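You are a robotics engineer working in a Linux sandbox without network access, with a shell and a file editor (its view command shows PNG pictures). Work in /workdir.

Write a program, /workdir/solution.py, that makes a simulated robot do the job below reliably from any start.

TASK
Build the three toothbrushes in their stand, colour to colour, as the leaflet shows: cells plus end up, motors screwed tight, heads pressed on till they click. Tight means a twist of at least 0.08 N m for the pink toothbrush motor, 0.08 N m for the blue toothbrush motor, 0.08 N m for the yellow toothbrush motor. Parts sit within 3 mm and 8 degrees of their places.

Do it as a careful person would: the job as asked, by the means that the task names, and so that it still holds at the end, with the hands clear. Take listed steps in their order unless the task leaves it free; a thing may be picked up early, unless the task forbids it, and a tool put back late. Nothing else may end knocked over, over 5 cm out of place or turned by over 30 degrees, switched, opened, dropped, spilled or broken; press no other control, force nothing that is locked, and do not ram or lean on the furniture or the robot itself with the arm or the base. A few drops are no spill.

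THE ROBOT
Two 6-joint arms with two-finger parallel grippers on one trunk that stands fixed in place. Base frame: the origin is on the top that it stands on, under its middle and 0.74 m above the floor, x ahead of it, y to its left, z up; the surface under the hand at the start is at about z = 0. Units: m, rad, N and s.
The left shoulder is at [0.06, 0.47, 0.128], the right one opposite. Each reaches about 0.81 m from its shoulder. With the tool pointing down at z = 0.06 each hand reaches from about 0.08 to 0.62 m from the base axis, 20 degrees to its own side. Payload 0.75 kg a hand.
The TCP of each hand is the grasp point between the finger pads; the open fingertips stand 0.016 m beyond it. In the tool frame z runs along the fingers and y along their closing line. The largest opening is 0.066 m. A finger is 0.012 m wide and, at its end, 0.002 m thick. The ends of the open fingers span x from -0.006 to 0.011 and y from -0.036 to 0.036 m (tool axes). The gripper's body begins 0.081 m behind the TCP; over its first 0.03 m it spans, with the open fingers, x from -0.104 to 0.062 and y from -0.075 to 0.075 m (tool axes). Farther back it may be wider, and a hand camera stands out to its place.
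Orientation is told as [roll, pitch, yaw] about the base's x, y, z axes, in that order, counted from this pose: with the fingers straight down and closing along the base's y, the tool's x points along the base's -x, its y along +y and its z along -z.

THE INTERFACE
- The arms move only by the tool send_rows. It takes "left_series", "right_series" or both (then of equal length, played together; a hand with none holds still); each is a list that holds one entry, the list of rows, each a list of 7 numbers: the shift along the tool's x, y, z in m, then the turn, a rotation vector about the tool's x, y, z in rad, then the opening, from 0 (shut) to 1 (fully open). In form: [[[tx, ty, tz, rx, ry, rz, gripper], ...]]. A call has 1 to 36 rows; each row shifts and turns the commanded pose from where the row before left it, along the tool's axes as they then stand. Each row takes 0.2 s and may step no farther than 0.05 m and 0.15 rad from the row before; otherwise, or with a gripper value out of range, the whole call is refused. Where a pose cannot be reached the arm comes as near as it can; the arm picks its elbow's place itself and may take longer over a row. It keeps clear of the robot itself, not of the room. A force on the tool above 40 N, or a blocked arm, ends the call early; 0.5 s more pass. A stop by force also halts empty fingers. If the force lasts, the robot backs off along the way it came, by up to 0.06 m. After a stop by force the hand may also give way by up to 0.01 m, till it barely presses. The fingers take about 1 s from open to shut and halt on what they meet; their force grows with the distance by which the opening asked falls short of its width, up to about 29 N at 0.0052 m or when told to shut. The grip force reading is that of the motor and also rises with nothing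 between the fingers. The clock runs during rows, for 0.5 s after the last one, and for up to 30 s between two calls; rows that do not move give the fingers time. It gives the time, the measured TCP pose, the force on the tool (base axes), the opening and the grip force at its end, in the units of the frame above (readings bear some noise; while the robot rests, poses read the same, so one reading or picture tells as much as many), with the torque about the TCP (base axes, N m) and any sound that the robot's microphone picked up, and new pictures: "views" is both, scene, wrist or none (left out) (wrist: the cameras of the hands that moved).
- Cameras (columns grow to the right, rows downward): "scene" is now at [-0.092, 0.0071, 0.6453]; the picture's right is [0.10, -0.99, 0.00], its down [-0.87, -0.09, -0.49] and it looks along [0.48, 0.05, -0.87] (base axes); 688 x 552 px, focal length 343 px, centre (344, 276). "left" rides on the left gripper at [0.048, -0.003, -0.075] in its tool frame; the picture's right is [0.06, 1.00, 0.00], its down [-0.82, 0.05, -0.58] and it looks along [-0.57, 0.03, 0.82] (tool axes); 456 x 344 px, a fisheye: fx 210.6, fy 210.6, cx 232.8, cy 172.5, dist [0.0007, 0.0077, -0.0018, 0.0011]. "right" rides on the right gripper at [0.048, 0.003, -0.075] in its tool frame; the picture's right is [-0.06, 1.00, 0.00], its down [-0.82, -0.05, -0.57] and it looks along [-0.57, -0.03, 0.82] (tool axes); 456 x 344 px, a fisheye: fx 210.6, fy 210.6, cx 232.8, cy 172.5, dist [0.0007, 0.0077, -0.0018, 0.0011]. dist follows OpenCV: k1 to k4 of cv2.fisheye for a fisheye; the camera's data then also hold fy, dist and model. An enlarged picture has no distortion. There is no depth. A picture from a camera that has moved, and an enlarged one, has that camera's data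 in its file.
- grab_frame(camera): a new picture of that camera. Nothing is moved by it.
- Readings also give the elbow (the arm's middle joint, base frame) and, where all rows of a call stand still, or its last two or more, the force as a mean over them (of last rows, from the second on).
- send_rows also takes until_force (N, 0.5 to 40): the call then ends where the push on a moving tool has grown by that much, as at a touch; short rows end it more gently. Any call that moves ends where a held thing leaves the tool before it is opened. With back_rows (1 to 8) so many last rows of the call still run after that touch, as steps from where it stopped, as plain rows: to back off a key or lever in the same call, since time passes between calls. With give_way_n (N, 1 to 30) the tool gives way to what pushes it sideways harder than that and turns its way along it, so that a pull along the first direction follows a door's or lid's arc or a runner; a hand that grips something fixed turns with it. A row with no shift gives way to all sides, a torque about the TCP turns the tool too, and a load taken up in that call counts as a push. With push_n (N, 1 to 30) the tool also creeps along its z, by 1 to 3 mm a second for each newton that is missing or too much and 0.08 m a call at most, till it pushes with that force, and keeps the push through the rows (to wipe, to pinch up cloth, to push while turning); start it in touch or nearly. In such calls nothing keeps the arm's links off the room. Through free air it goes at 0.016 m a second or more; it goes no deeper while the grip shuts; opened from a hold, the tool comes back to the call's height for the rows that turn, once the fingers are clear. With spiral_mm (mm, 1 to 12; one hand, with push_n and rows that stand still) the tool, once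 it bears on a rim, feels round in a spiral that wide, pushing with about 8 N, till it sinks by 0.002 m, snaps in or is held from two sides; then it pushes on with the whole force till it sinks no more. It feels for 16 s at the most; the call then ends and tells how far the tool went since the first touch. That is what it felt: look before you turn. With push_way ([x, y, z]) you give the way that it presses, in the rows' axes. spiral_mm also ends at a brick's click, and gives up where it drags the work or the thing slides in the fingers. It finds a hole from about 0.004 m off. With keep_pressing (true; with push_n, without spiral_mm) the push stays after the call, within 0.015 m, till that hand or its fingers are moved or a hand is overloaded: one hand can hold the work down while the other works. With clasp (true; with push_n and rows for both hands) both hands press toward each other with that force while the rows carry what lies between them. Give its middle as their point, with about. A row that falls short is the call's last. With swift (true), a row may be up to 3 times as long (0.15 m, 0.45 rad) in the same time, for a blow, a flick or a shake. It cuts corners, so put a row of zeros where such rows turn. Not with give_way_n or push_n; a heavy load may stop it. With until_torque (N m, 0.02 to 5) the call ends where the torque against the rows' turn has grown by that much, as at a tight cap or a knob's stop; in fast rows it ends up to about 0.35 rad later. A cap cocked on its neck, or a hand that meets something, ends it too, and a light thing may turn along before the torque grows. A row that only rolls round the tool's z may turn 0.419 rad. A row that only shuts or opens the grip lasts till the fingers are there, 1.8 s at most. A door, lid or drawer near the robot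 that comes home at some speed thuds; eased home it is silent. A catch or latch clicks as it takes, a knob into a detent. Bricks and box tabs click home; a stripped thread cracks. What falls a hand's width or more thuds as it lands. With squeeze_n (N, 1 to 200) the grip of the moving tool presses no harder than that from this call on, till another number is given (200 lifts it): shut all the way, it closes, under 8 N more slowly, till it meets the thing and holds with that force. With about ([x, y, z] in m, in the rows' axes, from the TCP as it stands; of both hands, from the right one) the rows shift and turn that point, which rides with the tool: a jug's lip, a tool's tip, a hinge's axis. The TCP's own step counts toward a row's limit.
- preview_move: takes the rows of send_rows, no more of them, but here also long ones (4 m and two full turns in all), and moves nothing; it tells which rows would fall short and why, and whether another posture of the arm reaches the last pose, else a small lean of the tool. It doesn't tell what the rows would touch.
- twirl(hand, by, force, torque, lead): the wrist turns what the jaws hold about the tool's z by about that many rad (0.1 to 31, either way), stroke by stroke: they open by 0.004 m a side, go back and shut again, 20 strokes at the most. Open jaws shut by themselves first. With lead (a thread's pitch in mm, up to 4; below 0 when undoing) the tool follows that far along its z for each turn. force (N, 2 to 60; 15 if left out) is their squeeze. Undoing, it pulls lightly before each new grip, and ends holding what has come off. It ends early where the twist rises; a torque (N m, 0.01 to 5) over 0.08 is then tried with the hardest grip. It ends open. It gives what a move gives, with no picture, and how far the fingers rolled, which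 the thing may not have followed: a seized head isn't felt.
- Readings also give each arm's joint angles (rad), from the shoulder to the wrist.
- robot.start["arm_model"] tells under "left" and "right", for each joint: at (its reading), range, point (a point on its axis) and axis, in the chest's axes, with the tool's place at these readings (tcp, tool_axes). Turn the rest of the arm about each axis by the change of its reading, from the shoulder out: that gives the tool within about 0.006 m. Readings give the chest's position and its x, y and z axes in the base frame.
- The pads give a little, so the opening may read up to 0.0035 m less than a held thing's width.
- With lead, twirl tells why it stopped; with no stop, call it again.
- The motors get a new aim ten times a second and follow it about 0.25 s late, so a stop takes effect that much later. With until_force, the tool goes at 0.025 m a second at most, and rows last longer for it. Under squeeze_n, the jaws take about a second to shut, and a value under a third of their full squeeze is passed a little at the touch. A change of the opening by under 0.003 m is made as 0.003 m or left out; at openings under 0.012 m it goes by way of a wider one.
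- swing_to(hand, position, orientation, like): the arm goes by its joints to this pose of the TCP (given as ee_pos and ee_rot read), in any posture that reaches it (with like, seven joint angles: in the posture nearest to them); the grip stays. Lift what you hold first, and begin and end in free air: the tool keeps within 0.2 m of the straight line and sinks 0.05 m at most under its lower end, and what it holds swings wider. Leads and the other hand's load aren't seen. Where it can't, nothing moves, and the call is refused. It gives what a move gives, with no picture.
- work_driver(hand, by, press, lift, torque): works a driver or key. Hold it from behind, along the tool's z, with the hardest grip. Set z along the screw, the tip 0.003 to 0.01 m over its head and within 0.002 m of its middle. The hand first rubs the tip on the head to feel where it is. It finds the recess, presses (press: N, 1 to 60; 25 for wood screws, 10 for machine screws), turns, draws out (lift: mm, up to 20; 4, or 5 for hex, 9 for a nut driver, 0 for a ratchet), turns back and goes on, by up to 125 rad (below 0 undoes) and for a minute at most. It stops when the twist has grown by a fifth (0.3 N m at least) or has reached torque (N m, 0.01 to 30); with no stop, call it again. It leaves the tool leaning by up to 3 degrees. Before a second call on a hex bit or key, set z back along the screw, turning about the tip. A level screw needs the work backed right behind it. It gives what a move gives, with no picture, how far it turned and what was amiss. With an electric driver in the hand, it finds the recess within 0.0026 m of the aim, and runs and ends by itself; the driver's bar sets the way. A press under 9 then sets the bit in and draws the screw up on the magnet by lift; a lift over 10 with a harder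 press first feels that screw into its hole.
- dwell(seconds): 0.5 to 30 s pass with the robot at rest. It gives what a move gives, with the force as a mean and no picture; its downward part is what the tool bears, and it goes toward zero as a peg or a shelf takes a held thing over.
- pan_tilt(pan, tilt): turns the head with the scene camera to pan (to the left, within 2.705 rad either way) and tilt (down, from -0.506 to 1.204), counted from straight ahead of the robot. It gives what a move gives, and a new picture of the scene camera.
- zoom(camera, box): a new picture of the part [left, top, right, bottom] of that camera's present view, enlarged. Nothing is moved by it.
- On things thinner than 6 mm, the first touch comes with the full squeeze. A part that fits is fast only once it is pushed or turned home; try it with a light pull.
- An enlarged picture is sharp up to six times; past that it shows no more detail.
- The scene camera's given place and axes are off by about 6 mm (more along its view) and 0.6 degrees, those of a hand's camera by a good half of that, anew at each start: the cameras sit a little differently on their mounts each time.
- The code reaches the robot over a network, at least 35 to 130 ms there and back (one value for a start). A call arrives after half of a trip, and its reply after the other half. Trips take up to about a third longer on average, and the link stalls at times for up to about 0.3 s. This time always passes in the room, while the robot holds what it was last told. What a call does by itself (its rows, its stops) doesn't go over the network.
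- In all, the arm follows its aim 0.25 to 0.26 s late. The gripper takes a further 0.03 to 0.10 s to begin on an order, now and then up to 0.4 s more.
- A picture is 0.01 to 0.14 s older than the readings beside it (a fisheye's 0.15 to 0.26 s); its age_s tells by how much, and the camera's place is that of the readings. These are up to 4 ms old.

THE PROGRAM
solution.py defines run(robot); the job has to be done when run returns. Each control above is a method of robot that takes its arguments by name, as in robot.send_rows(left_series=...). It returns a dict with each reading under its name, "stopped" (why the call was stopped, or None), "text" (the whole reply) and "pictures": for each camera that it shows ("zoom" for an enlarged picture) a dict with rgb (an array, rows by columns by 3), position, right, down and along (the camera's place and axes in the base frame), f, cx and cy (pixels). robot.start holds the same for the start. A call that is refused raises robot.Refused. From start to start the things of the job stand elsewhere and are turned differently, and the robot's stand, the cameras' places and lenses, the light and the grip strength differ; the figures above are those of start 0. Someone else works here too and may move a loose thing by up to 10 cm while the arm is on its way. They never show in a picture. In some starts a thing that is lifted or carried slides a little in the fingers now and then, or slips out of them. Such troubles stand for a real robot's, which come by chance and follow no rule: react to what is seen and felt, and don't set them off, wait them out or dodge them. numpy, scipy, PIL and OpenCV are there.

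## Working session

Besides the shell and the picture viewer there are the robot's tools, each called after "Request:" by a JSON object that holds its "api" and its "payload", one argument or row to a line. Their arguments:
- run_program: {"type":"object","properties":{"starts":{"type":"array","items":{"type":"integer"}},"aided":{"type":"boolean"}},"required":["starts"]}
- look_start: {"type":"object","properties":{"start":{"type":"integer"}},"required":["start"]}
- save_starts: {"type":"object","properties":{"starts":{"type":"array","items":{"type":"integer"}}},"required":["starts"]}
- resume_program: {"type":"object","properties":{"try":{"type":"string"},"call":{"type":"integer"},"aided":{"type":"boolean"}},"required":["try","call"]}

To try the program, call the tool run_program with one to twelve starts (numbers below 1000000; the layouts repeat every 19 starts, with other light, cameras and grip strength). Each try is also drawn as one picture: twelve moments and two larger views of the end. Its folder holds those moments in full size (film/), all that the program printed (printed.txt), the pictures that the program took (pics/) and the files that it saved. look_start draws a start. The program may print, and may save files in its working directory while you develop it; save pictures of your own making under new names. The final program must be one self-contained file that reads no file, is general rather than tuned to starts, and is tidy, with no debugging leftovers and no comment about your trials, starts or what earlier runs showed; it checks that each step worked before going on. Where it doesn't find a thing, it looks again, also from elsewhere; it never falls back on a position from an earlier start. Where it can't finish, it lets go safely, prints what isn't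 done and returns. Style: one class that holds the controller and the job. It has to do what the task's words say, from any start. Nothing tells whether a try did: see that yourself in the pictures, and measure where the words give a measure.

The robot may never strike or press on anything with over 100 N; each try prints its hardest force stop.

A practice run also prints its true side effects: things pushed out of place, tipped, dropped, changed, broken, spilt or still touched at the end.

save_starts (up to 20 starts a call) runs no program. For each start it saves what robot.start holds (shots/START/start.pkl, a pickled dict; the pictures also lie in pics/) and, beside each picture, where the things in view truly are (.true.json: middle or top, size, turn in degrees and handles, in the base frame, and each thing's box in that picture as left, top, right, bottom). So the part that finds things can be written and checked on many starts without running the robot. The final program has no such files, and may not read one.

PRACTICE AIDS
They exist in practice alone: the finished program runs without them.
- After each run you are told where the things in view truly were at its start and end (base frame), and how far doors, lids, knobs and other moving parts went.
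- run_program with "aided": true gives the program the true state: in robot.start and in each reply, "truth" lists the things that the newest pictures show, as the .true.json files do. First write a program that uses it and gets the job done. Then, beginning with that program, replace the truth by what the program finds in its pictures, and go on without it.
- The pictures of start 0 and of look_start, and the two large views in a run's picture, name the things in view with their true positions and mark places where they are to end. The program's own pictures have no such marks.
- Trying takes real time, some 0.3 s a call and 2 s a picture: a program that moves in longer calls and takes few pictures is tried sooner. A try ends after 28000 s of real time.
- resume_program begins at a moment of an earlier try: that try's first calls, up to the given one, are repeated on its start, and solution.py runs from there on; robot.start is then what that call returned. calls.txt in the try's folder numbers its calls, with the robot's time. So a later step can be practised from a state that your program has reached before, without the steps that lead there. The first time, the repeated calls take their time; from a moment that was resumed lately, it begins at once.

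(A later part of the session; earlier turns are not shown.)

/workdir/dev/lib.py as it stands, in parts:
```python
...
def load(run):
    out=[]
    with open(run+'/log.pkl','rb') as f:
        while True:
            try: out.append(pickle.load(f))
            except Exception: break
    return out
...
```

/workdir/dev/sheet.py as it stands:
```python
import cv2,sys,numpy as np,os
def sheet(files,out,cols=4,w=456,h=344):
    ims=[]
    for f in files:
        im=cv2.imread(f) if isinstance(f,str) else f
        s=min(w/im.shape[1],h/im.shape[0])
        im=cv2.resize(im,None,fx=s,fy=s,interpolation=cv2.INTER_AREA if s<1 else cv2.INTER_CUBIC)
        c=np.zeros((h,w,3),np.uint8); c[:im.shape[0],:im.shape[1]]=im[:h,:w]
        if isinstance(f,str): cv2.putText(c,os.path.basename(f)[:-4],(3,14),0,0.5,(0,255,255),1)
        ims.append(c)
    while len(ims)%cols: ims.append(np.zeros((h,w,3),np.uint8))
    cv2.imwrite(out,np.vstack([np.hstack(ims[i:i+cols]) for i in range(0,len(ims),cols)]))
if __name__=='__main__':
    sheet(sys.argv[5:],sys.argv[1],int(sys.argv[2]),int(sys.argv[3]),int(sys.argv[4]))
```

Request:
{"api": "run_program", "payload": {
  "starts": [12,15,0],
  "aided": true
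}}

```text
start 12: the program ran to its end; ended at 33 s after 20 calls; force stops 0; side effects: none; picture: runs/008_start12/film.png
truly, at the start (base frame, m): pink toothbrush handle middle [0.2, 0.171, 0.049], turned 158.0 degrees; toothbrush dry cell middle [0.106, -0.184, 0.039], turned -76.0 degrees; pink name ring middle [0.072, -0.14, 0.004], turned 15.0 degrees; blue toothbrush handle middle [0.301, 0.214, 0.035], turned 168.0 degrees; toothbrush dry cell middle [0.112, 0.167, 0.039], turned -26.0 degrees; blue name ring middle [0.121, -0.221, 0.018], turned -90.0 degrees; yellow toothbrush handle middle [0.262, -0.121, 0.049], turned 100.0 degrees; toothbrush dry cell middle [0.144, 0.279, 0.007], turned 0.0 degrees; yellow name ring middle [0.064, -0.267, 0.004], turned -151.0 degrees; pink toothbrush motor middle [0.248, -0.327, 0.02], turned -115.0 degrees; pink bristled brush head middle [0.179, -0.221, 0.052], turned -90.0 degrees; blue toothbrush motor middle [0.254, -0.04, 0.026], turned 171.0 degrees; blue bristled brush head middle [0.179, -0.277, 0.052], turned -90.0 degrees; yellow toothbrush motor middle [0.254, -0.205, 0.026], turned -127.0 degrees; yellow bristled brush head middle [0.179, -0.165, 0.052], turned -90.0 degrees; toothbrush leaflet middle [0.397, -0.027, 0.133], turned -90.0 degrees
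truly, at the end (base frame, m): pink toothbrush handle middle [0.2, 0.171, 0.049], turned 158.0 degrees; toothbrush dry cell middle [0.106, -0.184, 0.039], turned -76.0 degrees; pink name ring middle [0.072, -0.14, 0.004], turned 15.0 degrees; blue toothbrush handle middle [0.301, 0.214, 0.035], turned 168.0 degrees; toothbrush dry cell middle [0.112, 0.167, 0.039], turned -26.0 degrees; blue name ring middle [0.121, -0.221, 0.018], turned -90.0 degrees; yellow toothbrush handle middle [0.262, -0.121, 0.049], turned 100.0 degrees; toothbrush dry cell middle [0.144, 0.279, 0.007], turned 0.0 degrees; yellow name ring middle [0.064, -0.267, 0.004], turned -151.0 degrees; pink toothbrush motor middle [0.248, -0.327, 0.02], turned -115.0 degrees; pink bristled brush head middle [0.179, -0.221, 0.052], turned -90.0 degrees; blue toothbrush motor middle [0.254, -0.04, 0.026], turned 171.0 degrees; blue bristled brush head middle [0.179, -0.277, 0.052], turned -90.0 degrees; yellow toothbrush motor middle [0.254, -0.205, 0.026], turned -127.0 degrees; yellow bristled brush head middle [0.179, -0.165, 0.052], turned -90.0 degrees; toothbrush leaflet middle [0.397, -0.027, 0.133], turned -90.0 degrees
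every row is in reach
['stopped', 'text', 'every row is in reach', 'truth', 'pictures']
left hand would fall short: row 1 (row 1: the arm is stretched; short by 0.615 m and 0.0 rad; no clear posture reaches the last pose from here)
0.9000000000000021 [0.2497, -0.0697, 0.2674] [-0.007, -0.002, 0.002]
0.8000000000000007 [0.2508, -0.0618, 0.263] [-0.014, 0.003, 0.002]
0.7999999999999972 [0.251, -0.0509, 0.263] [-0.014, 0.003, 0.002]
t: 33.4
left_ee_pos: [0.1611, 0.3008, 0.2488]
left_ee_rot: [-0.007, -0.007, -0.002]
left_contact_force: [0.2, -0.3, -0.2]
left_ft_torque: [-0.02, 0.02, -0.01]
left_opening: 0.066
left_gripper_force: 0.1
left_joint angles: [1.035, -0.539, 0.0, 2.002, -0.002, 1.67, 1.031]
left_elbow: [0.007, 0.5589, 0.416]
right_ee_pos: [0.251, -0.0509, 0.263]
right_ee_rot: [-0.014, 0.003, 0.002]
right_contact_force: [-2.6, -6.6, -3.9]
right_ft_torque: [0.09, -0.03, -0.02]
right_opening: 0.0198
right_gripper_force: 0.0
right_joint angles: [1.143, 0.415, 0.0, 0.871, -0.002, 1.871, 1.14]
right_elbow: [0.133, -0.31, 0.3791]
chest position: [-0.0002, -0.0001, 0.1279]
chest axes: [[1.0, 0.0, 0.0], [0.0, 1.0, 0.0], [0.0, 0.0, 1.0]]
head pan, tilt: [0.0, 0.351]

start 15: the program ran to its end; ended at 43 s after 32 calls; force stops 0; side effects: none; picture: runs/008_start15/film.png
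truly, at the start (base frame, m): pink toothbrush handle middle [0.341, 0.261, 0.049], turned -90.0 degrees; toothbrush dry cell middle [0.221, 0.082, 0.039], turned -96.0 degrees; pink name ring middle [0.226, 0.209, 0.018], turned 130.0 degrees; blue toothbrush handle middle [0.439, 0.364, 0.012], turned 87.0 degrees; toothbrush dry cell middle [0.187, 0.276, 0.039], turned 170.0 degrees; blue name ring middle [0.245, -0.126, 0.018], turned -168.0 degrees; yellow toothbrush handle middle [0.356, 0.04, 0.049], turned -79.0 degrees; toothbrush dry cell middle [0.172, 0.327, 0.025], turned -62.0 degrees; yellow name ring middle [0.187, -0.203, 0.018], turned 148.0 degrees; pink toothbrush motor middle [0.355, -0.192, 0.026], turned 157.0 degrees; pink bristled brush head middle [0.279, -0.121, 0.052], turned -90.0 degrees; blue toothbrush motor middle [0.341, -0.065, 0.055], turned -90.0 degrees; blue bristled brush head middle [0.279, -0.177, 0.052], turned -90.0 degrees; yellow toothbrush motor middle [0.341, -0.121, 0.055], turned -90.0 degrees; yellow bristled brush head middle [0.279, -0.065, 0.052], turned -90.0 degrees; stone toothbrush stand middle [0.281, 0.07, 0.032], turned -90.0 degrees
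truly, at the end (base frame, m): pink toothbrush handle middle [0.341, 0.261, 0.049], turned -90.0 degrees; toothbrush dry cell middle [0.221, 0.082, 0.039], turned -96.0 degrees; pink name ring middle [0.226, 0.209, 0.018], turned 130.0 degrees; blue toothbrush handle middle [0.439, 0.364, 0.012], turned 87.0 degrees; toothbrush dry cell middle [0.187, 0.276, 0.039], turned 170.0 degrees; blue name ring middle [0.245, -0.126, 0.018], turned -168.0 degrees; yellow toothbrush handle middle [0.356, 0.04, 0.049], turned -79.0 degrees; toothbrush dry cell middle [0.172, 0.327, 0.025], turned -62.0 degrees; yellow name ring middle [0.187, -0.203, 0.018], turned 148.0 degrees; pink toothbrush motor middle [0.355, -0.192, 0.026], turned 157.0 degrees; pink bristled brush head middle [0.274, -0.12, 0.052], turned -80.0 degrees; blue toothbrush motor middle [0.341, -0.065, 0.055], turned -90.0 degrees; blue bristled brush head middle [0.279, -0.177, 0.052], turned -90.0 degrees; yellow toothbrush motor middle [0.341, -0.121, 0.055], turned -90.0 degrees; yellow bristled brush head middle [0.279, -0.065, 0.052], turned -90.0 degrees; small yellow t-shirt middle [0.399, -0.351, 0.032], its own corners (two of the hem, then the upper outer ends) [[0.32, -0.355, 0.001], [0.392, -0.347, 0.001], [0.448, -0.449, 0.001], [0.344, -0.274, 0.001]], the middle of its top edge [0.483, -0.373, 0.005], 20% lying open

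start 0: the program ran to its end; ended at 44 s after 32 calls; force stops 0; side effects: none; picture: runs/008_start0/film.png
truly, at the start (base frame, m): pink toothbrush handle middle [0.291, 0.211, 0.049], turned -90.0 degrees; toothbrush dry cell middle [0.203, 0.179, 0.039], turned 28.0 degrees; pink name ring middle [0.189, -0.146, 0.018], turned -47.0 degrees; blue toothbrush handle middle [0.348, 0.401, 0.012], turned -138.0 degrees; toothbrush dry cell middle [0.201, 0.211, 0.039], turned -90.0 degrees; blue name ring middle [0.227, 0.139, 0.018], turned 57.0 degrees; yellow toothbrush handle middle [0.25, 0.182, 0.049], turned -102.0 degrees; toothbrush dry cell middle [0.254, 0.255, 0.039], turned 134.0 degrees; yellow name ring middle [0.171, -0.227, 0.018], turned -90.0 degrees; pink toothbrush motor middle [0.351, -0.24, 0.012], turned 32.0 degrees; pink bristled brush head middle [0.229, -0.171, 0.052], turned -90.0 degrees; blue toothbrush motor middle [0.285, 0.088, 0.026], turned 148.0 degrees; blue bristled brush head middle [0.229, -0.227, 0.052], turned -90.0 degrees; yellow toothbrush motor middle [0.267, -0.18, 0.026], turned -168.0 degrees; yellow bristled brush head middle [0.229, -0.115, 0.052], turned -90.0 degrees; toothbrush leaflet middle [0.448, 0.025, 0.133], turned -90.0 degrees
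truly, at the end (base frame, m): pink toothbrush handle middle [0.298, 0.241, 0.049], turned -88.0 degrees; toothbrush dry cell middle [0.209, 0.206, 0.039], turned 30.0 degrees; pink name ring middle [0.204, -0.119, 0.018], turned -45.0 degrees; blue toothbrush handle middle [0.348, 0.401, 0.012], turned -138.0 degrees; toothbrush dry cell middle [0.207, 0.239, 0.039], turned -88.0 degrees; blue name ring middle [0.235, 0.167, 0.018], turned 59.0 degrees; yellow toothbrush handle middle [0.257, 0.21, 0.049], turned -100.0 degrees; toothbrush dry cell middle [0.259, 0.284, 0.039], turned 136.0 degrees; yellow name ring middle [0.188, -0.2, 0.018], turned -90.0 degrees; pink toothbrush motor middle [0.391, -0.253, 0.012], turned -63.0 degrees; pink bristled brush head middle [0.246, -0.142, 0.052], turned -95.0 degrees; blue toothbrush motor middle [0.295, 0.117, 0.026], turned 149.0 degrees; blue bristled brush head middle [0.246, -0.198, 0.052], turned -91.0 degrees; yellow toothbrush motor middle [0.271, -0.151, 0.026], turned -172.0 degrees; yellow bristled brush head middle [0.244, -0.086, 0.052], turned -89.0 degrees; small yellow t-shirt middle [0.349, -0.401, 0.032], its own corners (two of the hem, then the upper outer ends) [[0.27, -0.405, 0.001], [0.342, -0.397, 0.001], [0.398, -0.499, 0.001], [0.294, -0.324, 0.001]], the middle of its top edge [0.433, -0.423, 0.005], 20% lying open
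```

View /workdir/runs/008_start0/film.png

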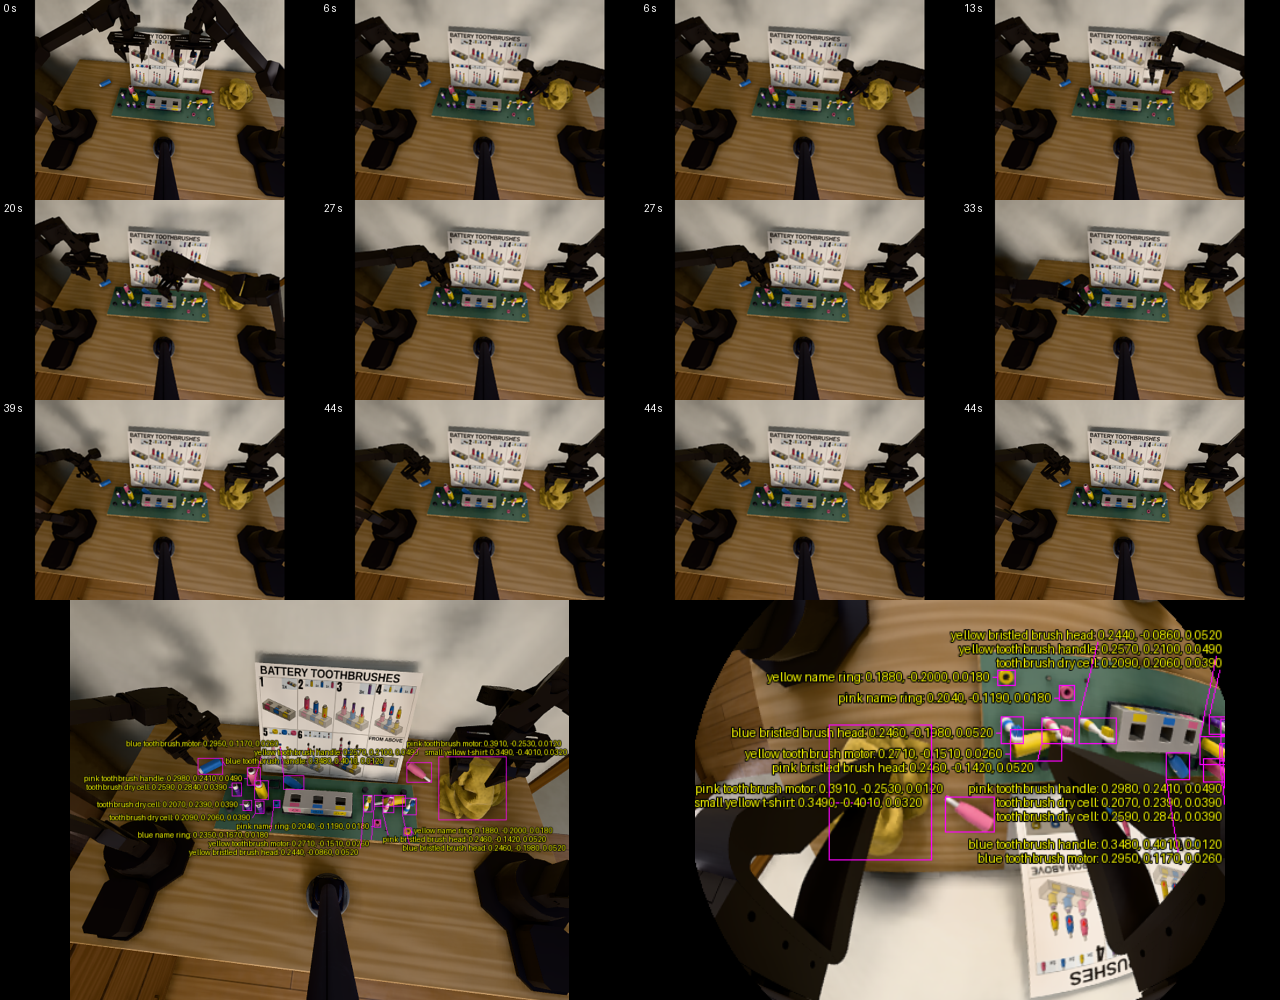

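```bash
cd /workdir; cat > dev/tr.py <<'E'
import sys; sys.path.insert(0,'/workdir/dev')
from lib import *
L=load(sys.argv[1]); last={}
for n,name,kw,d,t in L:
    ch=[]
    for th in d.get('truth',[]):
        if 'cell' in th['name']: continue
        c=np.array(th['centre'])
        if th['name'] in last and np.abs(c-last[th['name']]).max()>0.0015: ch.append((th['name'][:12]+th['name'][-6:],((c-last[th['name']])*1000).round().tolist()))
        last[th['name']]=c
    if ch: print(n,name,d.get('t'),d.get('right_ee_pos'),d.get('right_contact_force'),ch[:4])
E
python3 dev/tr.py runs/008_start0; python3 dev/tr.py runs/008_start15; ls runs/008_start12/pics | grep png | tr '\n' ' '; python3 dev/sheet.py v/a.png 3 520 417 runs/008_start12/pics/00[1-9]_*.png
```

```text
14 send_rows 19.8 [0.2427, -0.02, 0.1169] [-1.8, -6.7, -1.9] [('pink toothbrhandle', [7.0, 30.0, 0.0]), ('pink name rie ring', [15.0, 27.0, 0.0]), ('blue name rie ring', [8.0, 28.0, 0.0]), ('yellow toothhandle', [7.0, 28.0, 0.0])]
14 send_rows 19.2 [0.2884, 0.0097, 0.112] [-1.7, -4.3, -0.7] [('pink bristleh head', [-5.0, 1.0, 0.0])]
000_left.png 000_right.png 000_scene.png 002_scene.png 003_scene.png 004_scene.png 005_scene.png 006_scene.png 009_scene.png 011_zoom.png 014_zoom.png 016_zoom.png 019_zoom.png 
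```

View /workdir/v/a.png

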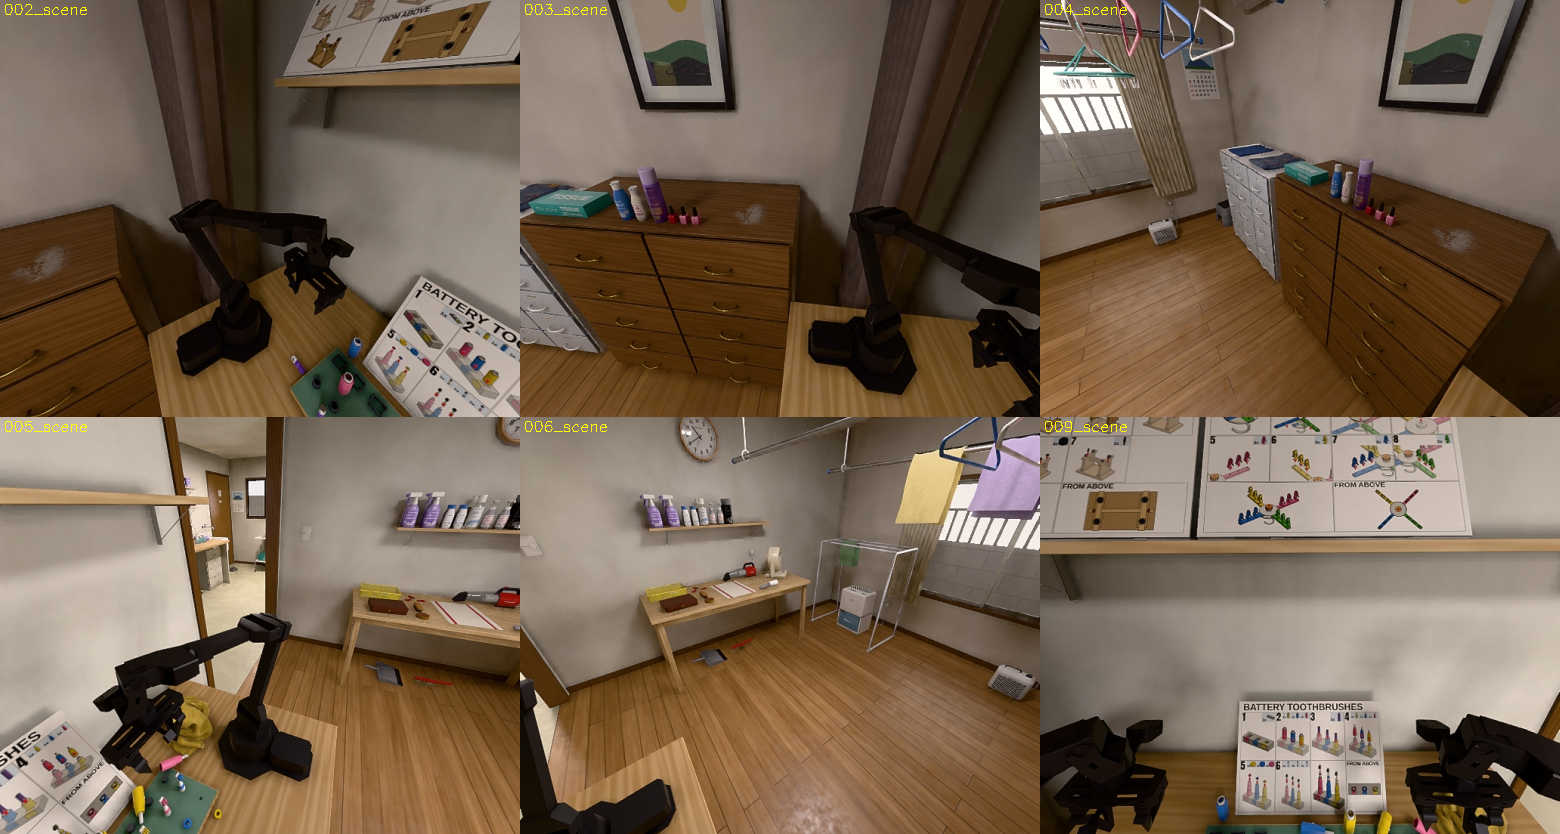

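```bash
cd /workdir
python3 - <<'E'
import sys; sys.path.insert(0,'dev')
from sheet import sheet
import cv2,numpy as np
ims=[(255*(cv2.imread(f'runs/008_start12/pics/{n}_zoom.png')/255.)**0.5).astype(np.uint8) for n in('011','014','016','019')]
sheet(ims,'v/a.png',2,688,552)
E
python3 dev/sheet.py v/b.png 4 400 400 $(ls runs/008_start15/pics/*_zoom.png)
```

```text
(no output)
```

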